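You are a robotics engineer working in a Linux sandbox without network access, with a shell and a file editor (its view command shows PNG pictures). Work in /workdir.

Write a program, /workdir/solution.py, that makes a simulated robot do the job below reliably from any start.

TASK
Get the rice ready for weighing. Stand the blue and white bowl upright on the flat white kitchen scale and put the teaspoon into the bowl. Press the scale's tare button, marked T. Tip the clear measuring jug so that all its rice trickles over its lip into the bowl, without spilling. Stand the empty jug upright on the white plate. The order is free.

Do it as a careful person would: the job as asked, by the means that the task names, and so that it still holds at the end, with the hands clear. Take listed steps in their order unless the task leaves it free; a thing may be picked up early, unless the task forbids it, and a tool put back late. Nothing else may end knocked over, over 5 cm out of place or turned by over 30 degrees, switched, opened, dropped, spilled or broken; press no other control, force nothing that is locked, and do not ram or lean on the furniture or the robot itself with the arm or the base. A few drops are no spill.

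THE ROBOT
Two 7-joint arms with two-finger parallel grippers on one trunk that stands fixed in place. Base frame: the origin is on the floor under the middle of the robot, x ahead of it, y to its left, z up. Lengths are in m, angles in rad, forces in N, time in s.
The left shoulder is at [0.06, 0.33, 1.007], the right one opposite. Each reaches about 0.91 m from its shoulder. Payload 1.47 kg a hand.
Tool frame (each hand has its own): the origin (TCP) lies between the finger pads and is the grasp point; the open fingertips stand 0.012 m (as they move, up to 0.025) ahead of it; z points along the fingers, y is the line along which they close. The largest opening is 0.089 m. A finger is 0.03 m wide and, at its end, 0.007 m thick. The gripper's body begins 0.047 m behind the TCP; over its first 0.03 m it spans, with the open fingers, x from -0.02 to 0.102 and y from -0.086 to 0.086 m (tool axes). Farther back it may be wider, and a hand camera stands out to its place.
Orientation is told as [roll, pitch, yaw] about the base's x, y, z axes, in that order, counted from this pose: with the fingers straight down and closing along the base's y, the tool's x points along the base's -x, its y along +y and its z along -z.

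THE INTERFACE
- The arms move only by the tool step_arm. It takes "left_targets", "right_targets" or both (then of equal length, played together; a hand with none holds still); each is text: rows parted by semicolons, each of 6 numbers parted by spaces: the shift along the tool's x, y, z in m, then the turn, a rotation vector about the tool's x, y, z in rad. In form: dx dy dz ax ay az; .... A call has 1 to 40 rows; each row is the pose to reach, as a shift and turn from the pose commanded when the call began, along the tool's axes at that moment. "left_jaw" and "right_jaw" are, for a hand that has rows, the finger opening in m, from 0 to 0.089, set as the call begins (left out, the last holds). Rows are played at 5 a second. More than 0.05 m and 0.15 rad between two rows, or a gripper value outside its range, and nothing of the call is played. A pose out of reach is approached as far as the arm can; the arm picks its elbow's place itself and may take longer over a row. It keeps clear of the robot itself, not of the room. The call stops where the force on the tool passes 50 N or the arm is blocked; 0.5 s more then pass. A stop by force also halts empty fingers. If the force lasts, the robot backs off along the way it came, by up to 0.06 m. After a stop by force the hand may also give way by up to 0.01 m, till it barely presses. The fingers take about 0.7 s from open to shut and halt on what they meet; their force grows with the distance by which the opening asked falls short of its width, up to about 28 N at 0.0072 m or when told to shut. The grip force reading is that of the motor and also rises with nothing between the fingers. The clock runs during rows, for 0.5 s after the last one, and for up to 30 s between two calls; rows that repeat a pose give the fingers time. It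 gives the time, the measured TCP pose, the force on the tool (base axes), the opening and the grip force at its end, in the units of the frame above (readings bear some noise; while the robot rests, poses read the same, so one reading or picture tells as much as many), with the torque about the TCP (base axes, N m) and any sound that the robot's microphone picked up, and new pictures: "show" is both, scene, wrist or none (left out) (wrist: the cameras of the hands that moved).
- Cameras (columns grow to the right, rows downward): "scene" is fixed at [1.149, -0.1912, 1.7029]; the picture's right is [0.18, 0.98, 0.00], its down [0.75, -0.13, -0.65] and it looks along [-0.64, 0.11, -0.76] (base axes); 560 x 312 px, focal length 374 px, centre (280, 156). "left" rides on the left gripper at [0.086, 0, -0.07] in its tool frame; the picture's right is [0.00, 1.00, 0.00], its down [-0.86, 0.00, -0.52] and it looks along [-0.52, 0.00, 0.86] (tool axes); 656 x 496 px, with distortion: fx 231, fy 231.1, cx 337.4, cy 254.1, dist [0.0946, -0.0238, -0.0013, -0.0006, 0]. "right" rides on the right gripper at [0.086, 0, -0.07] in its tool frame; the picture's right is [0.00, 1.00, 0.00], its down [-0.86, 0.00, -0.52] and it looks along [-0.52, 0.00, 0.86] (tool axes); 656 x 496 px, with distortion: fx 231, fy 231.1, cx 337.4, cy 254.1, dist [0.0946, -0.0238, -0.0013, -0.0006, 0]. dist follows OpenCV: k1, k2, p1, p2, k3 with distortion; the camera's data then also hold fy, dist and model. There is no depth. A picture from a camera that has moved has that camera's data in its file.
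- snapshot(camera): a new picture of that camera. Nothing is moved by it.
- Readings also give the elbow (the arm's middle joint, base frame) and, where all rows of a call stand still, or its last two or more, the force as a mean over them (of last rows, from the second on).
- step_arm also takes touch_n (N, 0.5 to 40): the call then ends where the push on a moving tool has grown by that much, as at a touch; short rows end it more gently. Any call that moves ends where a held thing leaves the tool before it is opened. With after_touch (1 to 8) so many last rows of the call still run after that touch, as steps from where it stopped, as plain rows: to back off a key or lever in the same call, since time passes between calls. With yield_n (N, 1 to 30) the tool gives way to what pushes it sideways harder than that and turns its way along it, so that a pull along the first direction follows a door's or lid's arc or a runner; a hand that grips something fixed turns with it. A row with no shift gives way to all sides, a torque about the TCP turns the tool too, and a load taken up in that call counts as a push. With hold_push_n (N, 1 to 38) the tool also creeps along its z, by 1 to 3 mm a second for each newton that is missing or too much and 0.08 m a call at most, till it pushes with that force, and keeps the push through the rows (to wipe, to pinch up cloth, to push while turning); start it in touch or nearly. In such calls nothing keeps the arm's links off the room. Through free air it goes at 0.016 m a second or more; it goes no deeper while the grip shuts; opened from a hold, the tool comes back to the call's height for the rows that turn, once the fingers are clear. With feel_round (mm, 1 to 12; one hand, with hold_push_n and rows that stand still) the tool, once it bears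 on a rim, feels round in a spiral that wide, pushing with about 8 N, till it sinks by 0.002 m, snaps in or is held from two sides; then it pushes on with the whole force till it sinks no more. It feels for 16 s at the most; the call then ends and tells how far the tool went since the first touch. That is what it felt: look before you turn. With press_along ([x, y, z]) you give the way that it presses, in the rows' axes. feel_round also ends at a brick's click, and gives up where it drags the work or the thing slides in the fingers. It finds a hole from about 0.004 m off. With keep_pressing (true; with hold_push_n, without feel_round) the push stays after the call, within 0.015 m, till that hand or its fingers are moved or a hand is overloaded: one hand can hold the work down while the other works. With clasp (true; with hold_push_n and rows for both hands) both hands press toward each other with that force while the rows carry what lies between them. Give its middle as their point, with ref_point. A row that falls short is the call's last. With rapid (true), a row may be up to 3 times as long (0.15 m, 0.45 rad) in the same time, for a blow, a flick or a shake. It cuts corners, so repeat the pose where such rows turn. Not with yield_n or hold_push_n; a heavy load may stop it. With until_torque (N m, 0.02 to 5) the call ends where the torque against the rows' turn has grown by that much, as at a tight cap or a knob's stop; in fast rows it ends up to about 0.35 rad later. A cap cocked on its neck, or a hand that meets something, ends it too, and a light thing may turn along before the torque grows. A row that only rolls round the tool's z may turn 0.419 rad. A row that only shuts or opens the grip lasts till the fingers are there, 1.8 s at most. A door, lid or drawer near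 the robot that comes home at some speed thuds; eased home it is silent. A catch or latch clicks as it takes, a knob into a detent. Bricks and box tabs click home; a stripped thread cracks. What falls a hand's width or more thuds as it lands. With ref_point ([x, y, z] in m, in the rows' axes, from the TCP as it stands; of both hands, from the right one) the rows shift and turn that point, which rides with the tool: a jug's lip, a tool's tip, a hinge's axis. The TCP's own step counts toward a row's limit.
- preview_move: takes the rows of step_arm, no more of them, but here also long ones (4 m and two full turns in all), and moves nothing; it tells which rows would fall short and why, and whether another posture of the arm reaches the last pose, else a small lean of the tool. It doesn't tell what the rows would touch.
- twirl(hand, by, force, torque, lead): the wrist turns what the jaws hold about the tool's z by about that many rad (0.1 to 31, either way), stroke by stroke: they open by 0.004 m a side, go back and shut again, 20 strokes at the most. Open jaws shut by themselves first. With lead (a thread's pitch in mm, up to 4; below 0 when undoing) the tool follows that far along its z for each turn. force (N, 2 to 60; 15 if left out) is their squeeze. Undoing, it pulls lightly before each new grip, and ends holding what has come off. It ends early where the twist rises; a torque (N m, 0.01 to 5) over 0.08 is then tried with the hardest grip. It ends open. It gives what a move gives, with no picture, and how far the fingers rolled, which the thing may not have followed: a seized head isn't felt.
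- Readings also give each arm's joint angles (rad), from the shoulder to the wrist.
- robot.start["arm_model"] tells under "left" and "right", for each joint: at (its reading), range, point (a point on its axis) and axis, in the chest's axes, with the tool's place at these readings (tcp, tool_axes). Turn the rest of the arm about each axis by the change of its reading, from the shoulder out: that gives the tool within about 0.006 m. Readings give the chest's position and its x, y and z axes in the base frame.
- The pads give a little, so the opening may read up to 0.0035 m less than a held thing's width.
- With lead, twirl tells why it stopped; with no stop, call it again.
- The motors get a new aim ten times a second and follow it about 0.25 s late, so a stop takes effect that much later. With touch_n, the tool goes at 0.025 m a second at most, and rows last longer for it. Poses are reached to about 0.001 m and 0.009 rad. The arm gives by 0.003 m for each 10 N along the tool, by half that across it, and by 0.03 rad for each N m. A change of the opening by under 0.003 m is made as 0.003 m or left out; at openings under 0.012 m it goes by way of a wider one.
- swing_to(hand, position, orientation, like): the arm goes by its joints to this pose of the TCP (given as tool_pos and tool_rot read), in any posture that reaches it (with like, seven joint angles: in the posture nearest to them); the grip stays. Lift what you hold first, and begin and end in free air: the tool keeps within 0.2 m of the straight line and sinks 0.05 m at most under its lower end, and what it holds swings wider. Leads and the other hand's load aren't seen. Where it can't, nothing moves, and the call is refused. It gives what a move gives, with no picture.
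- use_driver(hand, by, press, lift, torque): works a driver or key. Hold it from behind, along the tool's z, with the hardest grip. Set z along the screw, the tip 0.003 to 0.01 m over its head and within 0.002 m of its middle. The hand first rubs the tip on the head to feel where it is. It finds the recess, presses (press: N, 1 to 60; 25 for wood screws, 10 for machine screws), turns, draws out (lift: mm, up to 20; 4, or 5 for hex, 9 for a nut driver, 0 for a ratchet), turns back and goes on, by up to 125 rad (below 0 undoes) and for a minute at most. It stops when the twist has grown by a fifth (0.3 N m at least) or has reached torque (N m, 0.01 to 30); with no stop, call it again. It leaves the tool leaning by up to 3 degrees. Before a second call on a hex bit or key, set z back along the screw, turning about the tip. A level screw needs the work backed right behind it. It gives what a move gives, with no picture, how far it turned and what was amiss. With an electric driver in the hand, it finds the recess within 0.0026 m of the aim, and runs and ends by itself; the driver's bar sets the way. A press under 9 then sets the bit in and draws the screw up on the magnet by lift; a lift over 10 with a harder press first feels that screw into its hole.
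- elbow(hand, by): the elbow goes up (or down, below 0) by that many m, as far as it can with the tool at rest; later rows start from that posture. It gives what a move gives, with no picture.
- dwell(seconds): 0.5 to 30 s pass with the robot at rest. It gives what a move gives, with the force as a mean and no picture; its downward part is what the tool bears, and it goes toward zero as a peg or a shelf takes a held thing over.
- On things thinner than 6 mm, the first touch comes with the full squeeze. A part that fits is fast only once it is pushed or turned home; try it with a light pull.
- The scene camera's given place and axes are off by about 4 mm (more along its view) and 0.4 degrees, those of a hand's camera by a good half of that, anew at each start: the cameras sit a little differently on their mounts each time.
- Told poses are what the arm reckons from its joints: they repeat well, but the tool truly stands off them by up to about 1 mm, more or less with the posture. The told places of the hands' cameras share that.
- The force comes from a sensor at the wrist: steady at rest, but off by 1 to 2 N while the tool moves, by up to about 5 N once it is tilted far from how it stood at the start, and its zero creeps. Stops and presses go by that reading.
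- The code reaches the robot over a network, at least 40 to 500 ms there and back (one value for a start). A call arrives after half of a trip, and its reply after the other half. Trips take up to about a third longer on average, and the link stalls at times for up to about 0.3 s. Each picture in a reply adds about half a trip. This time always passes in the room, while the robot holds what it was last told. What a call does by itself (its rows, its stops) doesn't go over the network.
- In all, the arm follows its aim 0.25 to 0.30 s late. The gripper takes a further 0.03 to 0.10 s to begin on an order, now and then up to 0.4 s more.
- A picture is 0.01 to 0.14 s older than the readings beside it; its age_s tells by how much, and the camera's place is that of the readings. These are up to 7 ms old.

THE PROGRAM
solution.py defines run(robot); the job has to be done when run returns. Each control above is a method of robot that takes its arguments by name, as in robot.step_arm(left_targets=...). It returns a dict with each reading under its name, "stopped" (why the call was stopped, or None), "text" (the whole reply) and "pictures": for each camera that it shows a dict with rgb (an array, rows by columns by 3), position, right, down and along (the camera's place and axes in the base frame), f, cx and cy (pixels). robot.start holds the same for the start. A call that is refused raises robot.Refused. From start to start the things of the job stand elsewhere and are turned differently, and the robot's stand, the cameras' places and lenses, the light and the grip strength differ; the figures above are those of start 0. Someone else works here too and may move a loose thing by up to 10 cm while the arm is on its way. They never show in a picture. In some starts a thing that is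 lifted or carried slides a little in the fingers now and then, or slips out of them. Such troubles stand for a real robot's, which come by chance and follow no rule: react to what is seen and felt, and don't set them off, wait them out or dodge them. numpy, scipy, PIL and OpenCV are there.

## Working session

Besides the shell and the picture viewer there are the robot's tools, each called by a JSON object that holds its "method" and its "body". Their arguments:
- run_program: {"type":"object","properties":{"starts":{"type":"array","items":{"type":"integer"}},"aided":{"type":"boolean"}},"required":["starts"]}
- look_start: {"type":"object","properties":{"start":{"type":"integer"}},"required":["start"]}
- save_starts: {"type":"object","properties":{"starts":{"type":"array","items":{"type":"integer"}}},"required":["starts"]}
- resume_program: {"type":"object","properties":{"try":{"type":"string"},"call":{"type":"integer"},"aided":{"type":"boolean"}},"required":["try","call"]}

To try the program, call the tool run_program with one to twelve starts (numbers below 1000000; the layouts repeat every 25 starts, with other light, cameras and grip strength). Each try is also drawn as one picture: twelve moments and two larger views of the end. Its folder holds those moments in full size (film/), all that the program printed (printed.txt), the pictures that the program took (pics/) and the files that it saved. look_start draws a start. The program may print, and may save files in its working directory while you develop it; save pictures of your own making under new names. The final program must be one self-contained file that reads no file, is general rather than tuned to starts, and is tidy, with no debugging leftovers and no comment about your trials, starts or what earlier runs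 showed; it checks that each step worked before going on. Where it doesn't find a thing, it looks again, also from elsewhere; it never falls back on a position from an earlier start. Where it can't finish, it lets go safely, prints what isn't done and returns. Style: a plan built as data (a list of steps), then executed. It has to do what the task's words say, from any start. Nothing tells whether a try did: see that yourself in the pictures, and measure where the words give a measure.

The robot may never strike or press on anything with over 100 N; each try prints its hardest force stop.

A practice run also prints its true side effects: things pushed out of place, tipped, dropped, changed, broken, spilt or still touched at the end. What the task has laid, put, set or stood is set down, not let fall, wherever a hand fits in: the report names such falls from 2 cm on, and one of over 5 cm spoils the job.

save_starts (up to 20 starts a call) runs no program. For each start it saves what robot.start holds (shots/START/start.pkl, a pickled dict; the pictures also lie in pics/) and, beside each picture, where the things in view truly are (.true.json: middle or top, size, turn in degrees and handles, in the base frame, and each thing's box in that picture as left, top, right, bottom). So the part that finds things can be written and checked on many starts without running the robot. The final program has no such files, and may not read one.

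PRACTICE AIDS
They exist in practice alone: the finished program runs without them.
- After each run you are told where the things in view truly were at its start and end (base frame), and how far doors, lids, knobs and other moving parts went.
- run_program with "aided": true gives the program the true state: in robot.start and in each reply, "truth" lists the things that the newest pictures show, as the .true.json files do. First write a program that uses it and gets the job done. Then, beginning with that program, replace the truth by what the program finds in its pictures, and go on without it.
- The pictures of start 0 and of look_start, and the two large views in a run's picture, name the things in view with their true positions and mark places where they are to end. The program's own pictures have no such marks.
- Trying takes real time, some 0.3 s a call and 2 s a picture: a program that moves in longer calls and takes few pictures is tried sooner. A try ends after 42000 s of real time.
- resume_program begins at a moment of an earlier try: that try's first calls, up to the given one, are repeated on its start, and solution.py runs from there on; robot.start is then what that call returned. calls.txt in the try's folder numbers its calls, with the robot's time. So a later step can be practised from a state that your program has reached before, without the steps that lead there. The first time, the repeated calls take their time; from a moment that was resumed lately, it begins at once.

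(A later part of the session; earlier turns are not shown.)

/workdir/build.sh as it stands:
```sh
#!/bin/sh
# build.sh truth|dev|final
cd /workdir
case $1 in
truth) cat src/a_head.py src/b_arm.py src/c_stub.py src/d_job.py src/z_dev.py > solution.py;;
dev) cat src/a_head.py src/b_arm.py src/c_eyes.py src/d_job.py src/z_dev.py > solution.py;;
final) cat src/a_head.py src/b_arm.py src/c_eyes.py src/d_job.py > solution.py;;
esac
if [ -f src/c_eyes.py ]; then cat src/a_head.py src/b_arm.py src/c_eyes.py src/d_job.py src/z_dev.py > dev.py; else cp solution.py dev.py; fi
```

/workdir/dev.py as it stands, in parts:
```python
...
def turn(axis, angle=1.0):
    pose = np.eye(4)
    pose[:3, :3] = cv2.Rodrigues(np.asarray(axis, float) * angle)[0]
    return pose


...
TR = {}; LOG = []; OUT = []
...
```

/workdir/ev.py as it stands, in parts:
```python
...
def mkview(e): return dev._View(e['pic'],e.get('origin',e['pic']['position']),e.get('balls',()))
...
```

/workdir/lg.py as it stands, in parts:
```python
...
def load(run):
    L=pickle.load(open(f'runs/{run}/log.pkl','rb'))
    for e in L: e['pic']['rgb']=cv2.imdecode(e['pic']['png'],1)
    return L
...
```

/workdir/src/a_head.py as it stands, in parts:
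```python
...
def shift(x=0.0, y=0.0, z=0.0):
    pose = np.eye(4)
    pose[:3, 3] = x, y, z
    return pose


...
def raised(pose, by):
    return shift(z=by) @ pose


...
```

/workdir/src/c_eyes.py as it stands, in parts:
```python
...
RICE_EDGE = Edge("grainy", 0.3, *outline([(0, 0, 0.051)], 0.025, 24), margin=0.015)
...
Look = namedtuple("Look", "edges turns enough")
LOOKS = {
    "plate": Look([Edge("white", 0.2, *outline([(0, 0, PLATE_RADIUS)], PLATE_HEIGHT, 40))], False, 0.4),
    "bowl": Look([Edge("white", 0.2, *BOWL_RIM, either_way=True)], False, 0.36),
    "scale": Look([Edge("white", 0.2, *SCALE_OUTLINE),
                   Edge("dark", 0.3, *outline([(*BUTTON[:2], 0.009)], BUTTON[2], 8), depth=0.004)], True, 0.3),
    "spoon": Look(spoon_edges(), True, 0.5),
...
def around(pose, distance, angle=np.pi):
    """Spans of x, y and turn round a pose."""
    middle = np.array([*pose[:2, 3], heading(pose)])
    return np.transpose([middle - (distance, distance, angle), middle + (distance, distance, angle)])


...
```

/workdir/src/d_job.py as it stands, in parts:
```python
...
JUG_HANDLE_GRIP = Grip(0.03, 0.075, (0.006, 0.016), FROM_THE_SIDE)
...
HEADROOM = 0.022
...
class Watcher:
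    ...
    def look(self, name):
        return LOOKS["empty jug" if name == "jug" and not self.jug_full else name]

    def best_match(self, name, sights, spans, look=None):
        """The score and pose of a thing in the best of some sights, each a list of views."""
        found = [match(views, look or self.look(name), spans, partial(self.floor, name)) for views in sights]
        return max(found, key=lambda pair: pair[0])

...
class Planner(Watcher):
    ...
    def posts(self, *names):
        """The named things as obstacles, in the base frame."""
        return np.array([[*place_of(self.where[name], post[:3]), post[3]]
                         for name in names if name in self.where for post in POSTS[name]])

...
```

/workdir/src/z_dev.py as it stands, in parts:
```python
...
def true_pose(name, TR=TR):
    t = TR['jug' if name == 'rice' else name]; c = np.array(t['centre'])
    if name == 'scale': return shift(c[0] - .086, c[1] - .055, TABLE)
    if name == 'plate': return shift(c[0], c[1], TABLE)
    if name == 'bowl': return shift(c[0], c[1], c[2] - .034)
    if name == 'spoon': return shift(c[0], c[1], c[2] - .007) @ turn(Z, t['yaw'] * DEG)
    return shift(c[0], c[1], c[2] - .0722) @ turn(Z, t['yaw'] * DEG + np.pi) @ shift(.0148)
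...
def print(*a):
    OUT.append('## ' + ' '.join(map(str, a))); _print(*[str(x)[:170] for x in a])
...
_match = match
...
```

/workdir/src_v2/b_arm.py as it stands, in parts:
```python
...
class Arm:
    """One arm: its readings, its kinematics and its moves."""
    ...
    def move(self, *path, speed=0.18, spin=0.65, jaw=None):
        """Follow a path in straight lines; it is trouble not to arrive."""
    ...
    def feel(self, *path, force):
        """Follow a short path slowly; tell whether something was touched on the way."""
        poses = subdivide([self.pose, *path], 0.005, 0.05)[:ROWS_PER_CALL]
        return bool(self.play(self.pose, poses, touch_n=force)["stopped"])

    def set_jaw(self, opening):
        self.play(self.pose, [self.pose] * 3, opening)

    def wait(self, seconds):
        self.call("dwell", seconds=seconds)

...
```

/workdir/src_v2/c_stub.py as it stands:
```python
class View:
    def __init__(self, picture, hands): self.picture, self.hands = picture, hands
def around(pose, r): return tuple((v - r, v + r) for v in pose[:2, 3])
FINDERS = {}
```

```bash
cd /workdir; cat > exp.sh <<'E'
#!/bin/sh
# exp.sh body.py : the dev program with run() replaced
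cd /workdir; cat src/a_head.py src/b_arm.py src/c_eyes.py src/d_job.py $1 src/z_dev.py > solution.py
E
chmod +x exp.sh; cat > e1.py <<'E'

def run(robot):
    a = Arm(robot, 'right', dict(robot.start))
    a.feel(shift(0, 0.024, 0) @ a.pose, force=4)
    a.set_jaw(0.0)
    try: a.move(raised(a.pose, 0.12), speed=0.06)
    except Trouble as t: print(t)
    a.wait(1)
E
./exp.sh e1.py
```

```text
(no output)
```

{"method": "resume_program", "body": {"try": "runs/008_start0", "call": 43, "aided": true}}

```text
start 0: the program ran to its end; ended at 93 s after 4 calls; force stops 0; side effects: teaspoon is still touched; picture: runs/009_start0/film.png
truly, at the start (base frame, m): cereal bowl middle [0.538, 0.262, 0.794], turned -125.0 degrees; kitchen scale pan top [0.702, 0.02, 0.778], turned 90.0 degrees; teaspoon middle [0.528, -0.198, 0.767], turned 90.0 degrees; kitchen scale tare button middle [0.806, 0.075, 0.779], slid to -0.0 (shut 0.0, open 0.002); measuring jug middle [0.685, -0.2, 0.832], turned 180.0 degrees; side plate middle [0.623, -0.416, 0.77], turned 60.0 degrees
truly, at the end (base frame, m): cereal bowl middle [0.705, 0.018, 0.812], turned -142.0 degrees; kitchen scale pan top [0.702, 0.02, 0.778], turned 90.0 degrees; teaspoon middle [0.528, -0.198, 0.886], turned 89.0 degrees; kitchen scale tare button middle [0.806, 0.075, 0.779], slid to -0.0 (shut 0.0, open 0.002); measuring jug middle [0.685, -0.2, 0.832], turned 180.0 degrees; side plate middle [0.623, -0.416, 0.77], turned 60.0 degrees; kitchen scale middle [0.72, 0.02, 0.769], turned 90.0 degrees
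truly, parts that move: kitchen scale tare button slides from 0 (shut) to 2 (open) mm: -0 at the start, -0 to -0 on the way, -0 at the end
```

```bash
cd /workdir; cat > e1.py <<'E'

def run(robot):
    a = Arm(robot, 'right', dict(robot.start))
    a.feel(shift(0, 0.024, 0) @ a.pose, force=4)
    a.set_jaw(0.0); p = a.pose
    try:
        a.move(raised(p, 0.18), speed=0.12)
        a.move(shift(0, 0.2, 0.18) @ p @ turn(Z, 1.0))
        a.move(raised(p, 0.18))
        a.move(raised(p, 0.002), speed=0.08)
        print('carried, gap', a.gap)
    except Trouble as t: print(t)
    a.wait(1)
E
./exp.sh e1.py
```

```text
(no output)
```

{"method": "resume_program", "body": {"try": "runs/008_start0", "call": 43, "aided": true}}

```text
start 0: the program ran to its end; ended at 102 s after 7 calls; force stops 0; side effects: teaspoon is still touched; picture: runs/010_start0/film.png
truly, at the start (base frame, m): cereal bowl middle [0.538, 0.262, 0.794], turned -125.0 degrees; kitchen scale pan top [0.702, 0.02, 0.778], turned 90.0 degrees; teaspoon middle [0.528, -0.198, 0.767], turned 90.0 degrees; kitchen scale tare button middle [0.806, 0.075, 0.779], slid to -0.0 (shut 0.0, open 0.002); measuring jug middle [0.685, -0.2, 0.832], turned 180.0 degrees; side plate middle [0.623, -0.416, 0.77], turned 60.0 degrees
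truly, at the end (base frame, m): cereal bowl middle [0.705, 0.018, 0.812], turned -142.0 degrees; kitchen scale pan top [0.702, 0.02, 0.778], turned 90.0 degrees; teaspoon middle [0.528, -0.199, 0.769], turned 89.0 degrees; kitchen scale tare button middle [0.806, 0.075, 0.779], slid to -0.0 (shut 0.0, open 0.002); measuring jug middle [0.685, -0.2, 0.832], turned 180.0 degrees; side plate middle [0.623, -0.416, 0.77], turned 60.0 degrees; kitchen scale middle [0.72, 0.02, 0.769], turned 90.0 degrees
truly, parts that move: kitchen scale tare button slides from 0 (shut) to 2 (open) mm: -0 at the start, -0 to -0 on the way, -0 at the end
carried, gap 0.0075
```

```bash
cd /workdir; cat > e1.py <<'E'

def run(robot):
    a = Arm(robot, 'right', dict(robot.start))
    a.set_jaw(0.0); p = a.pose
    try:
        for h in (0.01, 0.02, 0.03, 0.05, 0.07, 0.09, 0.12):
            a.move(raised(p, h), speed=0.06); print(h, a.gap, TR['spoon']['centre'], TR['spoon']['tilt'], a.readings['right_gripper_force'])
    except Trouble as t: print(t)
    a.wait(1); print(TR['spoon']['centre'])
E
./exp.sh e1.py
```

```text
(no output)
```

{"method": "resume_program", "body": {"try": "runs/008_start0", "call": 43, "aided": true}}

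```text
start 0: the program ran to its end; ended at 93 s after 6 calls; force stops 0; side effects: teaspoon was let fall 4 cm into its place; picture: runs/011_start0/film.png
truly, at the start (base frame, m): cereal bowl middle [0.538, 0.262, 0.794], turned -125.0 degrees; kitchen scale pan top [0.702, 0.02, 0.778], turned 90.0 degrees; teaspoon middle [0.528, -0.198, 0.767], turned 90.0 degrees; kitchen scale tare button middle [0.806, 0.075, 0.779], slid to -0.0 (shut 0.0, open 0.002); measuring jug middle [0.685, -0.2, 0.832], turned 180.0 degrees; side plate middle [0.623, -0.416, 0.77], turned 60.0 degrees
truly, at the end (base frame, m): cereal bowl middle [0.705, 0.018, 0.812], turned -142.0 degrees; kitchen scale pan top [0.702, 0.02, 0.778], turned 90.0 degrees; teaspoon middle [0.529, -0.206, 0.767], turned 87.0 degrees; kitchen scale tare button middle [0.806, 0.075, 0.779], slid to -0.0 (shut 0.0, open 0.002); measuring jug middle [0.685, -0.2, 0.832], turned 180.0 degrees; side plate middle [0.623, -0.416, 0.77], turned 60.0 degrees; kitchen scale middle [0.72, 0.02, 0.769], turned 90.0 degrees
truly, parts that move: kitchen scale tare button slides from 0 (shut) to 2 (open) mm: -0 at the start, -0 to -0 on the way, -0 at the end
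0.01 0.0084 [0.528, -0.198, 0.777] 2 28.3
0.02 0.0084 [0.528, -0.198, 0.788] 2 28.0
0.03 0.0084 [0.528, -0.199, 0.796] 2 28.0
stopped in row 4 (right hand): the held thing left the tool; the commanded pose is now the measured one
[0.529, -0.206, 0.767]
```

```bash
cd /workdir; cat > ed.py <<'E'
def sub(f,a,b):
    f={'A':'src/a_head.py','B':'src/b_arm.py','C':'src/c_eyes.py','D':'src/d_job.py','Z':'src/z_dev.py'}.get(f,f)
    s=open(f).read(); assert s.count(a)==1,(f,a,s.count(a)); open(f,'w').write(s.replace(a,b))
E
python - <<'E'
from ed import sub
sub('C','"rice": Look([RICE_EDGE], False, 0.3)','"rice": Look([RICE_EDGE], False, 0.45)')
sub('D','''        score, pose = self.best_match(name, sights, spans, look)
        if score >= self.look(name).enough:
            self.where[name] = pose
        return score >= self.look(name).enough
''','''        look = look or self.look(name)
        score, pose = self.best_match(name, sights, spans, look)
        if score >= look.enough:
            self.where[name] = pose
        return score >= look.enough
''')
sub('D','''        pose, look = self.where[name], self.look(name)
''','''        pose, look = self.where[name], self.look(name)._replace(enough=0.3)
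''')
sub('D','HEADROOM = 0.022','HEADROOM = 0.025')
sub('D','radii = np.append(discs[:, 3], balls[:, 3])[:, None]','radii = np.append(discs[:, 3] + 0.02, balls[:, 3] + 0.005)[:, None]')
sub('D','< radii + posts[:, 3] + HEADROOM','< radii + posts[:, 3]')
sub('D','product((-0.012, -0.026, -0.04), (0, 1)','product((0.002, -0.01, -0.022), (0, 1)')
sub('D','shift(along, 0, 0.002 + 0.015','shift(along, 0, 0.001 + 0.015')
sub('D','- 50 * (along + 0.012))','- 120 * (along - 0.002))')
sub('D','''        (_, way), self.at_work = self.at_work, None
        way.arm.set_jaw(way.grip.opening)
        way.arm.move(way.arm.pose @ shift(z=-way.grip.back), speed=0.08)
''','''        (name, way), self.at_work = self.at_work, None
        arm = way.arm
        arm.set_jaw(way.grip.opening)
        back = -way.grip.back * arm.pose[:3, 2]
        if way.grip is JUG_HANDLE_GRIP:
            # Leave low and level, or a finger would hook the handle of a jug that has slid down.
            too_high = arm.pose[2, 3] - (self.where[name] @ way.hold)[2, 3]
            arm.feel(raised(arm.pose, -np.clip(too_high, 0.002, 0.045)), force=4.0)
            back[2] = 0
        arm.move(shift(*back) @ arm.pose, speed=0.08)
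''')
E
./build.sh dev; python plantest.py | awk -F'|' '{print $1 $2}' | cut -c1-3,48-; cat > t1.py <<'E'
from ev import *
for run in glob.glob('runs/008*'):
    L=load(run[5:]); o=[]
    for e in L:
        if e['cam']=='right' and e['tag'] in('pour/has_moved',):
            T=true_pose('jug',e['truth']); o.append(round(dev._match([mkview(e)],LOOKS['rice'],around(T,.01),lambda p:np.full(len(p),T[2,3]))[0],2))
    print(run,o)
E
python t1.py; python ev.py "plate,scale,jug,empty jug,spoon,bowl" runs/008*
```

```text
0 bon r c3.4 lw0.46 tw-106>-58 h150 z7/15 0s 
1 bn l c0.4 lw0.40 tw89>-36 h120 z8/15 0s 
2 bn l c0.8 lw0.31 tw-79>-21 h135 z10/15 0s 
3 bn l c0.6 lw0.39 tw137>-36 h120 z9/15 0s 
4 boon l c0.2 lw0.41 tw-79>-30 h120 z10/15 0s 
5 bn l c0.2 lw0.39 tw-75>-26 h135 z8/15 0s 
6 boon l c0.4 lw0.38 tw96>-32 h120 z9/15 0s 
7 boon l c1.9 lw0.42 tw-130>-159 h180 z16/17 0s 
8 bn l c0.8 lw0.29 tw-158>-25 h135 z15/16 0s 
9 boon l c0.1 lw0.39 tw-39>-19 h135 z11/15 0s 
10 oon l c0.3 lw0.35 tw18>-30 h120 z10/15 0s 
11 poon l c0.6 lw0.23 tw162>-34 h120 z8/15 1s 
12 on l c0.6 lw0.29 tw149>-30 h120 z9/15 0s 
13 poon l c0.1 lw0.34 tw-26>-25 h135 z8/15 0s 
14 on r c0.8 lw0.56 tw86>-75 h135 z9/15 0s 
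15 on l c0.3 lw0.36 tw-99>-21 h135 z8/15 0s 
16 on l c0.5 lw0.34 tw142>-26 h135 z8/15 0s 
17 on l c0.4 lw0.33 tw-135>-21 h135 z8/15 0s 
18 on l c1.8 lw0.30 tw-154>-159 h180 z12/14 0s 
19 on l c0.2 lw0.42 tw-82>-26 h135 z10/15 0s 
20 on l c0.2 lw0.46 tw-20>-40 h120 z11/15 0s 
21 poon l c0.5 lw0.45 tw128>-40 h120 z8/15 0s 
22 poon l c2.9 lw0.35 tw115>-36 h120 z9/15 0s 
23 poon l c0.5 lw0.37 tw126>-34 h120 z10/15 0s 
24 poon l c0.3 lw0.34 tw83>-23 h135 z12/15 0s 
runs/008_start6 []
runs/008_start0 []
runs/008_start17 [np.float64(0.84)]
runs/008_start13 [np.float64(0.83)]
runs/008_start5 [np.float64(0.83)]
runs/008_start12 [np.float64(0.83)]
runs/008_start18 [np.float64(0.81)]
runs/008_start11 [np.float64(0.81), np.float64(0.23), np.float64(0.24)]
runs/008_start15 [np.float64(0.84)]
runs/008_start14 [np.float64(0.83)]
runs/008_start4 [np.float64(0.84)]
runs/008_start9 [np.float64(0.85)]
('bowl', 'look_at_bowl..locate', 'l') n12 true 0.48-0.57 mean [-0.6 -0.   0. ] sd [1.1 0.9 0. ]
('bowl', 'look_into_bowl..', 'l') n10 true 0.47-0.56 mean [-1.  -0.2  0. ] sd [1.  0.8 0. ]
('bowl', 'move_bowl..approach/make_sure', 'l') n24 true 0.62-0.73 mean [-0.  -0.5  0. ] sd [0.9 1.1 0. ]
('bowl', 'move_bowl..locate', 'l') n12 true 0.63-0.72 mean [ 0.4 -0.2  0. ] sd [0.9 0.9 0. ]
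('bowl', 'move_spoon..look_into_bowl', 'l') n4 true 0.46-0.50 mean [-0.1  1.6  0. ] sd [0.5 0.4 0. ]
('bowl', 'move_spoon..set_on/has_moved', 'l') n20 true 0.33-0.56 mean [-0.6  0.9  0. ] sd [1.5 1.9 0. ]
('bowl', 'move_spoon..set_on/has_moved', 'r') n20 true 0.42-0.70 mean [0.  0.7 0. ] sd [1.9 2.8 0. ]
('bowl', 'move_spoon..set_on/has_moved', 's') n20 true 0.29-0.54 mean [0.  0.4 0. ] sd [2.9 3.7 0. ]
('bowl', 'pour..has_moved', 'l') n12 true 0.48-0.61 mean [-0.1 -0.7  0. ] sd [1.7 1.5 0. ]
('bowl', 'pour..has_moved', 'r') n12 true 0.28-0.37 mean [0.4 1.2 0. ] sd [0.9 1.6 0. ]
('bowl', 'pour..has_moved', 's') n12 true 0.33-0.51 mean [-0.5  0.6  0. ] sd [3.1 2.6 0. ]
('bowl', 'survey..', 'l') n12 true 0.61-0.72 mean [ 1.  -0.2  0. ] sd [1.2 1.2 0. ]
('bowl', 'survey..', 'r') n12 true 0.41-0.41 mean [-2. -2.  0.] sd [0. 0. 0.] | false n11 max 0.34 008_start17:1 [0.34] [ 0.64 -0.13]
('bowl', 'withdraw..', 'l') n9 true 0.46-0.61 mean [ 0.4 -0.3  0. ] sd [2.4 1.5 0. ]
('bowl', 'withdraw..', 'r') n9 true 0.50-0.62 mean [ 0.  -0.1  0. ] sd [2.2 2.5 0. ]
('empty jug', 'look_at_jug..locate_jug', 'r') n4 | false n4 max 0.28 008_start11:63 [0.26, 0.33] [ 0.5  -0.28]
('empty jug', 'move_jug..take_jug/locate_jug', 'r') n16 | false n16 max 0.26 008_start11:73 [0.26, 0.28] [ 0.61 -0.39]
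('jug', 'locate_jug..', 'r') n12 true 0.50-0.56 mean [1.8 0.1 0.2] sd [1.1 0.7 1. ]
('jug', 'look_at_jug..', 'r') n10 true 0.10-0.13 mean [ 1.7  0.4 -1.1] sd [1.3 1.1 1.6] | false n5 max 0.14 008_start11:61 [0.14, 0.21, 0.13] [ 0.64 -0.37]
('jug', 'pour..approach/make_sure', 'r') n34 true 0.30-0.60 mean [ 1.   1.8 -0.3] sd [1.8 1.8 2.7] | false n1 max 0.37 008_start5:31 [0.3, 0.31, 0.73] [ 0.54 -0.09]
('jug', 'pour..take_jug/locate_jug', 'r') n16 true 0.47-0.57 mean [ 1.7  0.3 -0.5] sd [1.1 0.9 0.8]
('plate', 'move_jug..has_moved', 'l') n10 | false n10 max 0.02 008_start18:44 [0.02] [ 0.54 -0.29]
('plate', 'move_jug..has_moved', 'r') n10 | false n10 max 0.00 008_start11:54 [0.0] [ 0.61 -0.41]
('plate', 'move_jug..has_moved', 's') n10 true 0.65-0.80 mean [0.5 0.5 0. ] sd [1.7 1.3 0. ]
('plate', 'move_jug..set_on/has_moved', 'l') n20 | false n20 max 0.02 008_start18:47 [0.02] [ 0.53 -0.29]
('plate', 'move_jug..set_on/has_moved', 'r') n20 true 0.49-0.65 mean [0.9 0.5 0. ] sd [0.9 1.  0. ]
('plate', 'move_jug..set_on/has_moved', 's') n20 true 0.62-0.76 mean [0.7 0.8 0. ] sd [1.9 1.6 0. ]
('plate', 'survey..', 'l') n12 | false n12 max 0.34 008_start13:0 [0.34] [0.65 0.31]
('plate', 'survey..', 'r') n12 true 0.74-0.83 mean [0.3 0.3 0. ] sd [1.6 1.3 0. ]
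('plate', 'survey..align_scene_camera', 's') n12 true 0.39-0.81 mean [ 1.7 -0.6  0. ] sd [4.5 2.6 0. ] | false n2 max 0.71 008_start4:2 [0.71] [ 0.56 -0.46]
('plate', 'withdraw..', 'l') n9 | false n9 max 0.11 008_start5:54 [0.11] [ 0.7  -0.24]
('plate', 'withdraw..', 'r') n9 true 0.70-0.78 mean [0.3 0.2 0. ] sd [1.7 0.9 0. ]
('scale', 'move_bowl..locate', 'l') n12 true 0.70-0.81 mean [ 0.2 -0.7 -0.1] sd [0.9 0.8 0.2]
('scale', 'move_bowl..set_on/has_moved', 'l') n24 true 0.12-0.60 mean [-1.2 -0.1  0.2] sd [0.8 1.1 0.7]
('scale', 'move_bowl..set_on/has_moved', 'r') n24 true 0.12-0.35 mean [-0.3 -4.4 -1.4] sd [1.9 2.4 2.7] | false n6 max 0.21 008_start15:14 [0.2, 0.26] [0.69 0.06]
('scale', 'move_bowl..set_on/has_moved', 's') n24 true 0.49-0.70 mean [ 1.  -0.5  0.2] sd [2.6 4.3 0.8]
('scale', 'press_tare..approach/make_sure', 'l') n20 true 0.57-0.77 mean [ 0.8  2.  -0.3] sd [1.  1.5 0.4]
('scale', 'survey..', 'l') n12 true 0.65-0.79 mean [-0.3  0.8  0. ] sd [1.9 1.8 0.2]
('scale', 'survey..', 'r') n12 true 0.64-0.76 mean [-1.3 -1.9 -0.1] sd [2.3 3.3 0.2]
('spoon', 'move_spoon..', 'l') n12 true 0.62-0.75 mean [1.6 1.  0.5] sd [1.2 1.8 0.8]
('spoon', 'move_spoon..', 'r') n8 true 0.60-0.68 mean [1.  1.  0.3] sd [0.8 1.1 0.5] | false n4 max 0.17 008_start0:31 [0.77, 0.11, 0.08, 0.08] [ 0.64 -0.09]
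('spoon', 'move_spoon..approach/make_sure', 'l') n21 true 0.42-0.78 mean [1.1 0.6 0.3] sd [1.3 2.  0.5]
('spoon', 'move_spoon..approach/make_sure', 'r') n6 true 0.54-0.76 mean [0.1 0.7 0.3] sd [0.8 2.2 0.5]
('spoon', 'move_spoon..search', 'l') n20 | false n20 max 0.41 008_start0:45 [0.37, 0.38, 0.46, 0.59] [ 0.85 -0.15]
('spoon', 'move_spoon..search', 'r') n20 | false n20 max 0.46 008_start0:34 [0.42, 0.48, 0.53, 0.6] [ 0.83 -0.63]
('spoon', 'survey..', 'l') n12 true 0.43-0.72 mean [ 2.4  1.5 -0.1] sd [1.8 3.2 1.2] | false n1 max 0.47 008_start14:0 [0.45, 0.55, 0.45, 0.52] [ 0.8  -0.15]
('spoon', 'survey..', 'r') n12 true 0.58-0.74 mean [1.2 1.5 0.7] sd [1.5 2.8 1.3] | false n1 max 0.47 008_start5:1 [0.42, 0.49, 0.57, 0.56] [ 0.83 -0.53]
```

```bash
cd /workdir; ./build.sh dev; grep -c 'too_high' solution.py; tail -3 solution.py | cut -c1-100
```

```text
2
    try: _run(Spy(robot))
    finally:
        pickle.dump(LOG, open('log.pkl', 'wb')); pickle.dump(MATCHES, open('matches.pkl', 'wb')); op
```

{"method": "run_program", "body": {"starts": [0,6,11,19,20,21,22,23,24,7,8,10], "aided": true}}

```text
start 0: the program ran to its end; ended at 239 s after 121 calls; force stops 0; side effects: none; picture: runs/012_start0/film.png
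truly, at the start (base frame, m): cereal bowl middle [0.538, 0.262, 0.794], turned -125.0 degrees; kitchen scale pan top [0.702, 0.02, 0.778], turned 90.0 degrees; teaspoon middle [0.528, -0.198, 0.767], turned 90.0 degrees; kitchen scale tare button middle [0.806, 0.075, 0.779], slid to -0.0 (shut 0.0, open 0.002); measuring jug middle [0.685, -0.2, 0.832], turned 180.0 degrees; side plate middle [0.623, -0.416, 0.77], turned 60.0 degrees
truly, at the end (base frame, m): cereal bowl middle [0.704, 0.019, 0.812], turned -142.0 degrees; kitchen scale pan top [0.702, 0.02, 0.778], turned 90.0 degrees; teaspoon middle [0.728, 0.006, 0.825], turned 150.0 degrees; kitchen scale tare button middle [0.806, 0.075, 0.779], slid to -0.0 (shut 0.0, open 0.002); measuring jug middle [0.608, -0.411, 0.839], turned 151.0 degrees; side plate middle [0.623, -0.416, 0.77], turned 60.0 degrees
truly, parts that move: kitchen scale tare button slides from 0 (shut) to 2 (open) mm: -0 at the start, -0 to 2 on the way, -0 at the end

start 6: the program ran to its end; ended at 239 s after 139 calls; force stops 0; side effects: none; picture: runs/012_start6/film.png
truly, at the start (base frame, m): cereal bowl middle [0.572, 0.206, 0.794], turned -178.0 degrees; kitchen scale pan top [0.652, 0.02, 0.778], turned 90.0 degrees; teaspoon middle [0.449, 0.201, 0.767], turned -103.0 degrees; kitchen scale tare button middle [0.756, 0.075, 0.779], slid to -0.0 (shut 0.0, open 0.002); measuring jug middle [0.588, -0.186, 0.832], turned -9.0 degrees; side plate middle [0.652, -0.428, 0.77], turned -95.0 degrees
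truly, at the end (base frame, m): cereal bowl middle [0.657, 0.019, 0.812], turned 168.0 degrees; kitchen scale pan top [0.652, 0.02, 0.778], turned 90.0 degrees; teaspoon middle [0.67, -0.004, 0.825], turned 120.0 degrees; kitchen scale tare button middle [0.756, 0.075, 0.779], slid to -0.0 (shut 0.0, open 0.002); measuring jug middle [0.64, -0.422, 0.839], turned 149.0 degrees; side plate middle [0.652, -0.428, 0.77], turned -95.0 degrees
truly, parts that move: kitchen scale tare button slides from 0 (shut) to 2 (open) mm: -0 at the start, -0 to 1.9 on the way, -0 at the end

start 11: the program ran to its end; ended at 261 s after 155 calls; force stops 0; side effects: none; picture: runs/012_start11/film.png
truly, at the start (base frame, m): cereal bowl middle [0.495, 0.418, 0.794], turned -35.0 degrees; kitchen scale pan top [0.602, 0.07, 0.778], turned 90.0 degrees; teaspoon middle [0.431, 0.211, 0.767], turned -36.0 degrees; kitchen scale tare button middle [0.706, 0.125, 0.779], slid to -0.0 (shut 0.0, open 0.002); measuring jug middle [0.496, -0.147, 0.832], turned 10.0 degrees; side plate middle [0.625, -0.406, 0.77], turned 178.0 degrees; kitchen scale middle [0.62, 0.07, 0.769], turned 90.0 degrees
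truly, at the end (base frame, m): cereal bowl middle [0.604, 0.069, 0.812], turned -50.0 degrees; kitchen scale pan top [0.602, 0.07, 0.778], turned 90.0 degrees; teaspoon middle [0.615, 0.046, 0.824], turned 120.0 degrees; kitchen scale tare button middle [0.706, 0.125, 0.779], slid to -0.0 (shut 0.0, open 0.002); measuring jug middle [0.612, -0.402, 0.839], turned 148.0 degrees; side plate middle [0.625, -0.406, 0.77], turned 178.0 degrees
truly, parts that move: kitchen scale tare button slides from 0 (shut) to 2 (open) mm: -0 at the start, -0 to 1.9 on the way, -0 at the end
stand the bowl on the scale: stopped in row 6 (left hand): the held thing left the tool; the commanded pose is now the measured one

start 19: the program ran to its end; ended at 203 s after 124 calls; force stops 0; side effects: none; picture: runs/012_start19/film.png
truly, at the start (base frame, m): cereal bowl middle [0.585, 0.478, 0.794], turned 81.0 degrees; kitchen scale pan top [0.702, 0.12, 0.778], turned 90.0 degrees; teaspoon middle [0.522, 0.09, 0.767], turned 71.0 degrees; kitchen scale tare button middle [0.806, 0.175, 0.779], slid to -0.0 (shut 0.0, open 0.002); measuring jug middle [0.708, -0.072, 0.832], turned -164.0 degrees; side plate middle [0.685, -0.315, 0.77], turned -66.0 degrees
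truly, at the end (base frame, m): cereal bowl middle [0.703, 0.116, 0.812], turned 45.0 degrees; kitchen scale pan top [0.702, 0.12, 0.778], turned 90.0 degrees; teaspoon middle [0.721, 0.097, 0.825], turned 135.0 degrees; kitchen scale tare button middle [0.806, 0.175, 0.779], slid to -0.0 (shut 0.0, open 0.002); measuring jug middle [0.674, -0.311, 0.839], turned 149.0 degrees; side plate middle [0.685, -0.315, 0.77], turned -66.0 degrees
truly, parts that move: kitchen scale tare button slides from 0 (shut) to 2 (open) mm: -0 at the start, -0 to 2 on the way, -0 at the end

start 20: the program ran to its end; ended at 244 s after 143 calls; force stops 0; side effects: none; picture: runs/012_start20/film.png
truly, at the start (base frame, m): cereal bowl middle [0.552, 0.535, 0.794], turned 109.0 degrees; kitchen scale pan top [0.652, 0.12, 0.778], turned 90.0 degrees; teaspoon middle [0.512, 0.283, 0.767], turned 154.0 degrees; kitchen scale tare button middle [0.756, 0.175, 0.779], slid to -0.0 (shut 0.0, open 0.002); measuring jug middle [0.489, -0.111, 0.832], turned -7.0 degrees; side plate middle [0.65, -0.3, 0.77], turned 180.0 degrees
truly, at the end (base frame, m): cereal bowl middle [0.654, 0.117, 0.812], turned 69.0 degrees; kitchen scale pan top [0.652, 0.12, 0.778], turned 90.0 degrees; teaspoon middle [0.667, 0.094, 0.825], turned 120.0 degrees; kitchen scale tare button middle [0.756, 0.175, 0.779], slid to -0.0 (shut 0.0, open 0.002); measuring jug middle [0.639, -0.297, 0.839], turned 151.0 degrees; side plate middle [0.65, -0.3, 0.77], turned 180.0 degrees
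truly, parts that move: kitchen scale tare button slides from 0 (shut) to 2 (open) mm: -0 at the start, -0 to 1.9 on the way, -0 at the end
pour the rice into the bowl: swing_to was refused: it found no way there; nothing moved

start 21: the program ran to its end; ended at 217 s after 122 calls; force stops 0; side effects: none; picture: runs/012_start21/film.png
truly, at the start (base frame, m): cereal bowl middle [0.556, 0.329, 0.794], turned 122.0 degrees; kitchen scale pan top [0.652, 0.12, 0.778], turned 90.0 degrees; teaspoon middle [0.473, -0.033, 0.767], turned -93.0 degrees; kitchen scale tare button middle [0.756, 0.175, 0.779], slid to -0.0 (shut 0.0, open 0.002); measuring jug middle [0.635, -0.1, 0.832], turned 180.0 degrees; side plate middle [0.571, -0.313, 0.77], turned 123.0 degrees
truly, at the end (base frame, m): cereal bowl middle [0.654, 0.118, 0.812], turned 102.0 degrees; kitchen scale pan top [0.652, 0.12, 0.778], turned 90.0 degrees; teaspoon middle [0.665, 0.094, 0.824], turned 120.0 degrees; kitchen scale tare button middle [0.756, 0.175, 0.779], slid to -0.0 (shut 0.0, open 0.002); measuring jug middle [0.56, -0.304, 0.839], turned 149.0 degrees; side plate middle [0.571, -0.313, 0.77], turned 123.0 degrees
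truly, parts that move: kitchen scale tare button slides from 0 (shut) to 2 (open) mm: -0 at the start, -0 to 1.9 on the way, -0 at the end

start 22: the program ran to its end; ended at 205 s after 122 calls; force stops 0; side effects: none; picture: runs/012_start22/film.png
truly, at the start (base frame, m): cereal bowl middle [0.533, 0.327, 0.794], turned 19.0 degrees; kitchen scale pan top [0.652, 0.07, 0.778], turned 90.0 degrees; teaspoon middle [0.48, -0.155, 0.767], turned -114.0 degrees; kitchen scale tare button middle [0.756, 0.125, 0.779], slid to -0.0 (shut 0.0, open 0.002); measuring jug middle [0.635, -0.15, 0.832], turned 180.0 degrees; side plate middle [0.657, -0.367, 0.77], turned 111.0 degrees
truly, at the end (base frame, m): cereal bowl middle [0.655, 0.068, 0.812], turned -5.0 degrees; kitchen scale pan top [0.652, 0.07, 0.778], turned 90.0 degrees; teaspoon middle [0.668, 0.045, 0.825], turned 119.0 degrees; kitchen scale tare button middle [0.756, 0.125, 0.779], slid to -0.0 (shut 0.0, open 0.002); measuring jug middle [0.643, -0.356, 0.839], turned 148.0 degrees; side plate middle [0.657, -0.367, 0.77], turned 111.0 degrees
truly, parts that move: kitchen scale tare button slides from 0 (shut) to 2 (open) mm: -0 at the start, -0 to 2 on the way, -0 at the end

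start 23: the program ran to its end; ended at 270 s after 128 calls; force stops 0; side effects: none; picture: runs/012_start23/film.png
truly, at the start (base frame, m): cereal bowl middle [0.537, 0.333, 0.794], turned 172.0 degrees; kitchen scale pan top [0.602, 0.07, 0.778], turned 90.0 degrees; teaspoon middle [0.439, 0.016, 0.767], turned -94.0 degrees; kitchen scale tare button middle [0.706, 0.125, 0.779], slid to -0.0 (shut 0.0, open 0.002); measuring jug middle [0.495, -0.135, 0.832], turned -176.0 degrees; side plate middle [0.608, -0.374, 0.77], turned 14.0 degrees
truly, at the end (base frame, m): cereal bowl middle [0.605, 0.069, 0.812], turned 147.0 degrees; kitchen scale pan top [0.602, 0.07, 0.778], turned 90.0 degrees; teaspoon middle [0.617, 0.046, 0.825], turned 122.0 degrees; kitchen scale tare button middle [0.706, 0.125, 0.779], slid to -0.0 (shut 0.0, open 0.002); measuring jug middle [0.597, -0.366, 0.839], turned 149.0 degrees; side plate middle [0.608, -0.374, 0.77], turned 14.0 degrees
truly, parts that move: kitchen scale tare button slides from 0 (shut) to 2 (open) mm: -0 at the start, -0 to 1.9 on the way, -0 at the end
put the teaspoon into the bowl: the spoon is no longer where it was seen

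start 24: the program ran to its end; ended at 134 s after 83 calls; force stops 0; side effects: none; picture: runs/012_start24/film.png
truly, at the start (base frame, m): cereal bowl middle [0.599, 0.277, 0.794], turned 83.0 degrees; kitchen scale pan top [0.702, 0.07, 0.778], turned 90.0 degrees; teaspoon middle [0.52, 0.006, 0.767], turned -132.0 degrees; kitchen scale tare button middle [0.806, 0.125, 0.779], slid to -0.0 (shut 0.0, open 0.002); measuring jug middle [0.731, -0.119, 0.832], turned -155.0 degrees; side plate middle [0.703, -0.393, 0.77], turned -92.0 degrees
truly, at the end (base frame, m): cereal bowl middle [0.706, 0.069, 0.812], turned 66.0 degrees; kitchen scale pan top [0.702, 0.07, 0.778], turned 90.0 degrees; teaspoon middle [0.52, 0.006, 0.767], turned -132.0 degrees; kitchen scale tare button middle [0.806, 0.125, 0.779], slid to -0.0 (shut 0.0, open 0.002); measuring jug middle [0.731, -0.119, 0.832], turned -155.0 degrees; side plate middle [0.703, -0.393, 0.77], turned -92.0 degrees
truly, parts that move: kitchen scale tare button slides from 0 (shut) to 2 (open) mm: -0 at the start, -0 to -0 on the way, -0 at the end
put the teaspoon into the bowl: the spoon is no longer where it was seen
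put the teaspoon into the bowl: the spoon is no longer where it was seen
put the teaspoon into the bowl: the spoon is no longer where it was seen
put the teaspoon into the bowl: the spoon is no longer where it was seen
put the teaspoon into the bowl: the spoon is no longer where it was seen
Not done: put the teaspoon into the bowl
Not done: press the tare button
Not done: pour the rice into the bowl
Not done: stand the jug on the plate
Not done: see that the rice lies in the bowl
Not done: take the hands clear

start 7: the program ran to its end; ended at 206 s after 121 calls; force stops 0; side effects: none; picture: runs/012_start7/film.png
truly, at the start (base frame, m): cereal bowl middle [0.495, 0.333, 0.794], turned 46.0 degrees; kitchen scale pan top [0.602, 0.12, 0.778], turned 90.0 degrees; teaspoon middle [0.419, -0.073, 0.767], turned -178.0 degrees; kitchen scale tare button middle [0.706, 0.175, 0.779], slid to -0.0 (shut 0.0, open 0.002); measuring jug middle [0.604, -0.062, 0.832], turned -171.0 degrees; side plate middle [0.562, -0.304, 0.77], turned -5.0 degrees; kitchen scale middle [0.62, 0.12, 0.769], turned 90.0 degrees
truly, at the end (base frame, m): cereal bowl middle [0.605, 0.122, 0.812], turned 26.0 degrees; kitchen scale pan top [0.602, 0.12, 0.778], turned 90.0 degrees; teaspoon middle [0.631, 0.123, 0.824], turned -179.0 degrees; kitchen scale tare button middle [0.706, 0.175, 0.779], slid to -0.0 (shut 0.0, open 0.002); measuring jug middle [0.55, -0.306, 0.839], turned 160.0 degrees; side plate middle [0.562, -0.304, 0.77], turned -5.0 degrees
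truly, parts that move: kitchen scale tare button slides from 0 (shut) to 2 (open) mm: -0 at the start, -0 to 1.1 on the way, -0 at the end

start 8: the program ran to its end; ended at 230 s after 133 calls; force stops 0; side effects: none; picture: runs/012_start8/film.png
truly, at the start (base frame, m): cereal bowl middle [0.535, 0.523, 0.794], turned -176.0 degrees; kitchen scale pan top [0.652, 0.12, 0.778], turned 90.0 degrees; teaspoon middle [0.458, -0.052, 0.767], turned -22.0 degrees; kitchen scale tare button middle [0.756, 0.175, 0.779], slid to -0.0 (shut 0.0, open 0.002); measuring jug middle [0.635, -0.1, 0.832], turned 180.0 degrees; side plate middle [0.625, -0.324, 0.77], turned 77.0 degrees
truly, at the end (base frame, m): cereal bowl middle [0.653, 0.116, 0.812], turned 148.0 degrees; kitchen scale pan top [0.652, 0.12, 0.778], turned 90.0 degrees; teaspoon middle [0.671, 0.095, 0.825], turned 135.0 degrees; kitchen scale tare button middle [0.756, 0.175, 0.779], slid to -0.0 (shut 0.0, open 0.002); measuring jug middle [0.612, -0.318, 0.839], turned 149.0 degrees; side plate middle [0.625, -0.324, 0.77], turned 77.0 degrees
truly, parts that move: kitchen scale tare button slides from 0 (shut) to 2 (open) mm: -0 at the start, -0 to 2 on the way, -0 at the end
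stand the bowl on the scale: the bowl is no longer where it was seen

start 10: the program ran to its end; ended at 253 s after 152 calls; force stops 0; side effects: none; picture: runs/012_start10/film.png
truly, at the start (base frame, m): cereal bowl middle [0.544, 0.388, 0.794], turned -86.0 degrees; kitchen scale pan top [0.602, 0.02, 0.778], turned 90.0 degrees; teaspoon middle [0.413, 0.016, 0.767], turned 156.0 degrees; kitchen scale tare button middle [0.706, 0.075, 0.779], slid to -0.0 (shut 0.0, open 0.002); measuring jug middle [0.514, -0.22, 0.832], turned 1.0 degrees; side plate middle [0.544, -0.417, 0.77], turned -171.0 degrees; kitchen scale middle [0.62, 0.02, 0.769], turned 90.0 degrees
truly, at the end (base frame, m): cereal bowl middle [0.606, 0.021, 0.812], turned -122.0 degrees; kitchen scale pan top [0.602, 0.02, 0.778], turned 90.0 degrees; teaspoon middle [0.618, -0.002, 0.824], turned 119.0 degrees; kitchen scale tare button middle [0.706, 0.075, 0.779], slid to -0.0 (shut 0.0, open 0.002); measuring jug middle [0.533, -0.404, 0.839], turned 150.0 degrees; side plate middle [0.544, -0.417, 0.77], turned -171.0 degrees
truly, parts that move: kitchen scale tare button slides from 0 (shut) to 2 (open) mm: -0 at the start, -0 to 2 on the way, -0 at the end
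stand the bowl on the scale: the bowl is not in the fingers
```

```bash
cd /workdir; cat > tr.sh <<'E'
#!/bin/sh
# tr.sh run before after : context of the first troubles
grep -m${4:-1} -B$2 -A$3 '^##' runs/$1/trace.txt | sed -E 's/ m\[[^]]*\]//; s/; the commanded pose[^]]*\]/]/' | cut -c1-${5:-230}
E
chmod +x tr.sh; for a in "012_start24 7 0" "012_start23 6 5" "012_start20 6 12" "012_start11 5 6" "012_start10 5 2"; do echo "== $a"; ./tr.sh $a; done
```

```text
== 012_start24 7 0
   pic 17 left move_spoon/take/approach/make_sure 
   match spoon 0.39 [0.31, 0.35, 0.62, 0.64] cpu 0.1 at [0.526 0.014 0.76 ] -132 ERR [5.5 7.5 0. ] 0.4 WRONG
   pic 18 left move_spoon/take/approach/make_sure 
   match spoon 0.38 [0.29, 0.37, 0.62, 0.62] cpu 0.1 at [0.524 0.012 0.76 ] -132 ERR [4.5 6.  0. ] 0.4 WRONG
75.8 l move_spoon/take/approach/move p[0.523, 0.0108, 0.8465] f[0.0, 0.1, 0.0] g0.0276 q[0.6, 0.44, 0.01, 1.82, -0.01, 0.88, 1.45]  
   pic 19 left move_spoon/take/approach/make_sure 
   match spoon 0.28 NO [0.23, 0.27, 0.6, 0.25] cpu 0.1 at [0.514 0.002 0.76 ] -133 ERR [-6.  -4.5  0. ] -1.3
## put the teaspoon into the bowl: the spoon is no longer where it was seen
== 012_start23 6 5
87.0 l move_spoon/take/approach/travel p[0.4395, 0.0135, 1.0194] f[0.2, 0.0, -0.1] g0.0887 q[0.64, 0.05, 0.05, 1.83, -0.01, 1.26, 2.21]  
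   pic 17 left move_spoon/take/approach/make_sure 
   match spoon 0.61 [0.62, 0.55, 0.74, 0.74] cpu 0.1 at [0.438 0.016 0.76 ] -93 ERR [-0.5  0.5  0. ] 0.8
90.9 l move_spoon/take/approach/move p[0.4384, 0.0143, 0.8455] f[0.1, 0.0, -0.2] g0.0281 q[0.64, 0.24, 0.06, 2.12, -0.02, 0.79, 2.23]  spoon [0.419, -0.018, 0.767] y-95.0 t1 FREE
   pic 18 left move_spoon/take/approach/make_sure spoon [0.407, -0.037, 0.767] y-95.0 t18 FREE
   match spoon 0.14 NO [0.21, 0.35, 0.09, 0.11] cpu 0.1 at [0.437 0.046 0.76 ] -113 ERR [30. 83.  0.] -17.8
## put the teaspoon into the bowl: the spoon is no longer where it was seen
94.1 l move_spoon/view_from_above/travel/rise/move p[0.438, 0.0152, 1.0209] f[0.1, 0.0, 0.1] g0.0281 q[0.63, 0.05, 0.07, 1.83, -0.0, 1.26, 2.22]  
96.1 l move_spoon/view_from_above/travel/set_jaw p[0.4379, 0.0149, 1.0203] f[0.1, 0.2, 0.1] g0.0884 q[0.63, 0.05, 0.07, 1.83, -0.0, 1.26, 2.22]  
99.8 l move_spoon/view_from_above/travel p[0.3949, 0.0533, 1.0255] f[0.2, -0.4, -0.1] g0.0884 q[0.69, -0.51, 0.0, 2.57, 0.0, 0.54, 0.0]  
   pic 19 left move_spoon/view_from_above 
   match spoon 0.51 [0.52, 0.46, 0.61, 0.64] cpu 0.4 at [ 0.408 -0.038  0.76 ] -96 ERR [ 1.  -1.5  0. ] -1.0
== 012_start20 6 12
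154.3 r pour/take_jug/locate_jug/view_from_above/travel p[0.4279, -0.0905, 1.0258] f[1.2, 1.5, 0.1] g0.0884 q[0.59, -0.49, -0.01, 2.55, -0.01, 0.54, 0.0]  
   pic 32 right pour/take_jug/locate_jug/view_from_above 
155.7 r pour/take_jug/locate_jug/view_from_above/travel p[0.4229, -0.1812, 1.0256] f[0.8, 1.6, 0.4] g0.0884 q[0.4, -0.68, -0.01, 2.68, 0.0, 0.61, -0.0]  
   pic 33 right pour/take_jug/locate_jug/view_from_above 
   match jug 0.51 [0.5, 0.44, 0.8] cpu 1.7 at [ 0.476 -0.113  0.76 ] 0 ERR [ 1.7 -0.3  0.2] -0.9
REFUSED swing_to pour/take_jug/take/approach/travel it found no way there; nothing moved
## pour the rice into the bowl: swing_to was refused: it found no way there; nothing moved
158.9 r pour/take_jug/locate_jug/view_from_above/travel p[0.428, -0.0936, 1.0255] f[1.6, 1.1, 0.2] g0.0884 q[0.56, -0.5, 0.01, 2.56, 0.01, 0.54, -0.01]  
   pic 34 right pour/take_jug/locate_jug/view_from_above 
160.4 r pour/take_jug/locate_jug/view_from_above/travel p[0.4232, -0.1846, 1.0259] f[1.1, 1.5, 0.6] g0.0884 q[0.39, -0.69, -0.01, 2.68, -0.0, 0.61, -0.0]  
   pic 35 right pour/take_jug/locate_jug/view_from_above 
   match jug 0.50 [0.51, 0.41, 0.8] cpu 1.7 at [ 0.476 -0.112  0.76 ] 0 ERR [1.7 0.2 0.2] -0.9
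165.9 r pour/take_jug/take/approach/travel p[0.3768, -0.1924, 1.02] f[4.1, 0.0, -0.9] g0.0884 q[-0.26, -0.39, -0.03, 2.62, 1.16, 1.52, -2.3]  
   pic 36 right pour/take_jug/take/approach/make_sure 
   match jug 0.49 [0.42, 0.43, 0.81] cpu 0.1 at [ 0.474 -0.11   0.76 ] 2 ERR [-0.8  2.7  0.2] 0.8
168.8 r pour/take_jug/take/approach/move p[0.3757, -0.1926, 0.8732] f[4.2, -0.5, -1.0] g0.0304 q[-0.23, 0.06, -0.02, 2.64, 1.22, 1.36, -2.74]  
   pic 37 right pour/take_jug/take/approach/make_sure 
   match jug 0.48 [0.41, 0.45, 0.79] cpu 0.1 at [ 0.476 -0.11   0.76 ] 1 ERR [1.7 2.2 0.2] -0.4
173.1 r pour/take_jug/take/feel p[0.3813, -0.1213, 0.8494] f[4.4, -0.6, -0.9] g0.0304 q[-0.1, 0.12, 0.11, 2.66, 1.5, 1.21, -2.79]  
== 012_start11 5 6
   match bowl 0.70 [0.7] cpu 0.0 at [0.494 0.418 0.76 ] 0 ERR [-0.5  0.   0. ] 0.0
41.0 l move_bowl/take/feel p[0.4407, 0.3702, 0.8261] f[-0.8, 0.1, -0.8] g0.04 q[-0.15, -0.14, 0.06, 2.74, -0.62, 0.33, -0.37]  
43.4 l move_bowl/take/set_jaw p[0.4405, 0.3714, 0.8257] f[-0.4, 0.2, -0.6] g0.0127 q[-0.15, -0.13, 0.05, 2.74, -0.6, 0.33, -0.39]  bowl [0.497, 0.421, 0.795] y-35.0 t0 inhand [ 0.    -0.061  0.053]
45.0 l move_bowl/set_on/bring/carry/move p[0.4394, 0.3708, 0.8518] f[-0.3, -0.1, -3.2] g0.0173 q[-0.1, -0.22, 0.04, 2.73, -0.49, 0.42, -0.49]  bowl [0.492, 0.416, 0.801] y-36.0 t13 inhand [ 0.001 -0.049  0.07 ]
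46.8 l move_bowl/set_on/bring/carry/move p[0.4652, 0.2722, 0.8523] f[-0.5, 0.2, -0.2] g0.0 q[0.02, -0.13, 0.17, 2.64, -0.49, 0.42, -0.44] ['stopped in row 6 (left hand): the held thing left the tool] bowl [0.501, 0.375, 0.794] y-2
## stand the bowl on the scale: stopped in row 6 (left hand): the held thing left the tool; the commanded pose is now the measured one
49.2 l recover/let_go/set_jaw p[0.4651, 0.2725, 0.8514] f[-0.6, 0.4, -0.2] g0.04 q[0.02, -0.13, 0.17, 2.64, -0.5, 0.42, -0.43]  
51.2 l recover/let_go/move p[0.4455, 0.2608, 0.9173] f[-0.4, 0.4, -0.4] g0.04 q[0.12, -0.35, 0.15, 2.62, -0.31, 0.65, -0.56]  
52.8 l move_bowl/locate/view_from_above/travel/rise/move p[0.4453, 0.2606, 1.0202] f[-0.2, 0.2, -0.6] g0.04 q[0.16, -0.48, 0.12, 2.42, -0.22, 0.97, -0.68]  
54.4 l move_bowl/locate/view_from_above/travel/set_jaw p[0.4453, 0.2607, 1.02] f[-0.3, 0.3, -0.4] g0.0888 q[0.16, -0.48, 0.12, 2.42, -0.22, 0.97, -0.68]  
56.8 l move_bowl/locate/view_from_above/travel p[0.5663, 0.0933, 1.0246] f[-0.1, 0.2, -0.5] g0.0888 q[0.42, -0.07, 0.02, 2.17, 0.01, 0.5, -0.01]  
   pic 9 left move_bowl/locate/view_from_above 
== 012_start10 5 2
37.5 l move_bowl/take/approach/move p[0.4509, 0.3778, 0.8922] f[0.0, -0.1, -0.1] g0.0399 q[-0.11, -0.34, -0.01, 2.74, -0.01, 0.41, -1.56]  
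   pic 8 left move_bowl/take/approach/make_sure 
   match bowl 0.64 [0.64] cpu 0.0 at [0.546 0.39  0.76 ] 0 ERR [2.5 2.  0. ] 0.0
41.4 l move_bowl/take/feel p[0.4745, 0.3811, 0.8268] f[-0.3, -1.0, 1.4] g0.0399 q[-0.11, -0.05, -0.01, 2.71, -0.02, 0.15, -1.54]  bowl [0.456, 0.351, 0.797] y-87.0 t5 FREE
43.0 l move_bowl/take/set_jaw p[0.4744, 0.381, 0.8254] f[0.2, -0.3, 0.2] g0.0 q[-0.11, -0.05, -0.01, 2.71, -0.02, 0.14, -1.54]  bowl [0.455, 0.349, 0.794] y-85.0 t0 inhand [0.029 0.032 0.022]
## stand the bowl on the scale: the bowl is not in the fingers
44.7 l recover/let_go/set_jaw p[0.4743, 0.3809, 0.8255] f[-0.4, -0.9, 0.0] g0.0396 q[-0.11, -0.05, -0.01, 2.71, -0.02, 0.15, -1.54]  bowl [0.456, 0.354, 0.794] y-92.0 t0 FREE
46.8 l recover/let_go/move p[0.4518, 0.3791, 0.8923] f[0.3, -0.1, 0.0] g0.0399 q[-0.11, -0.33, -0.02, 2.74, -0.02, 0.4, -1.55]  
```

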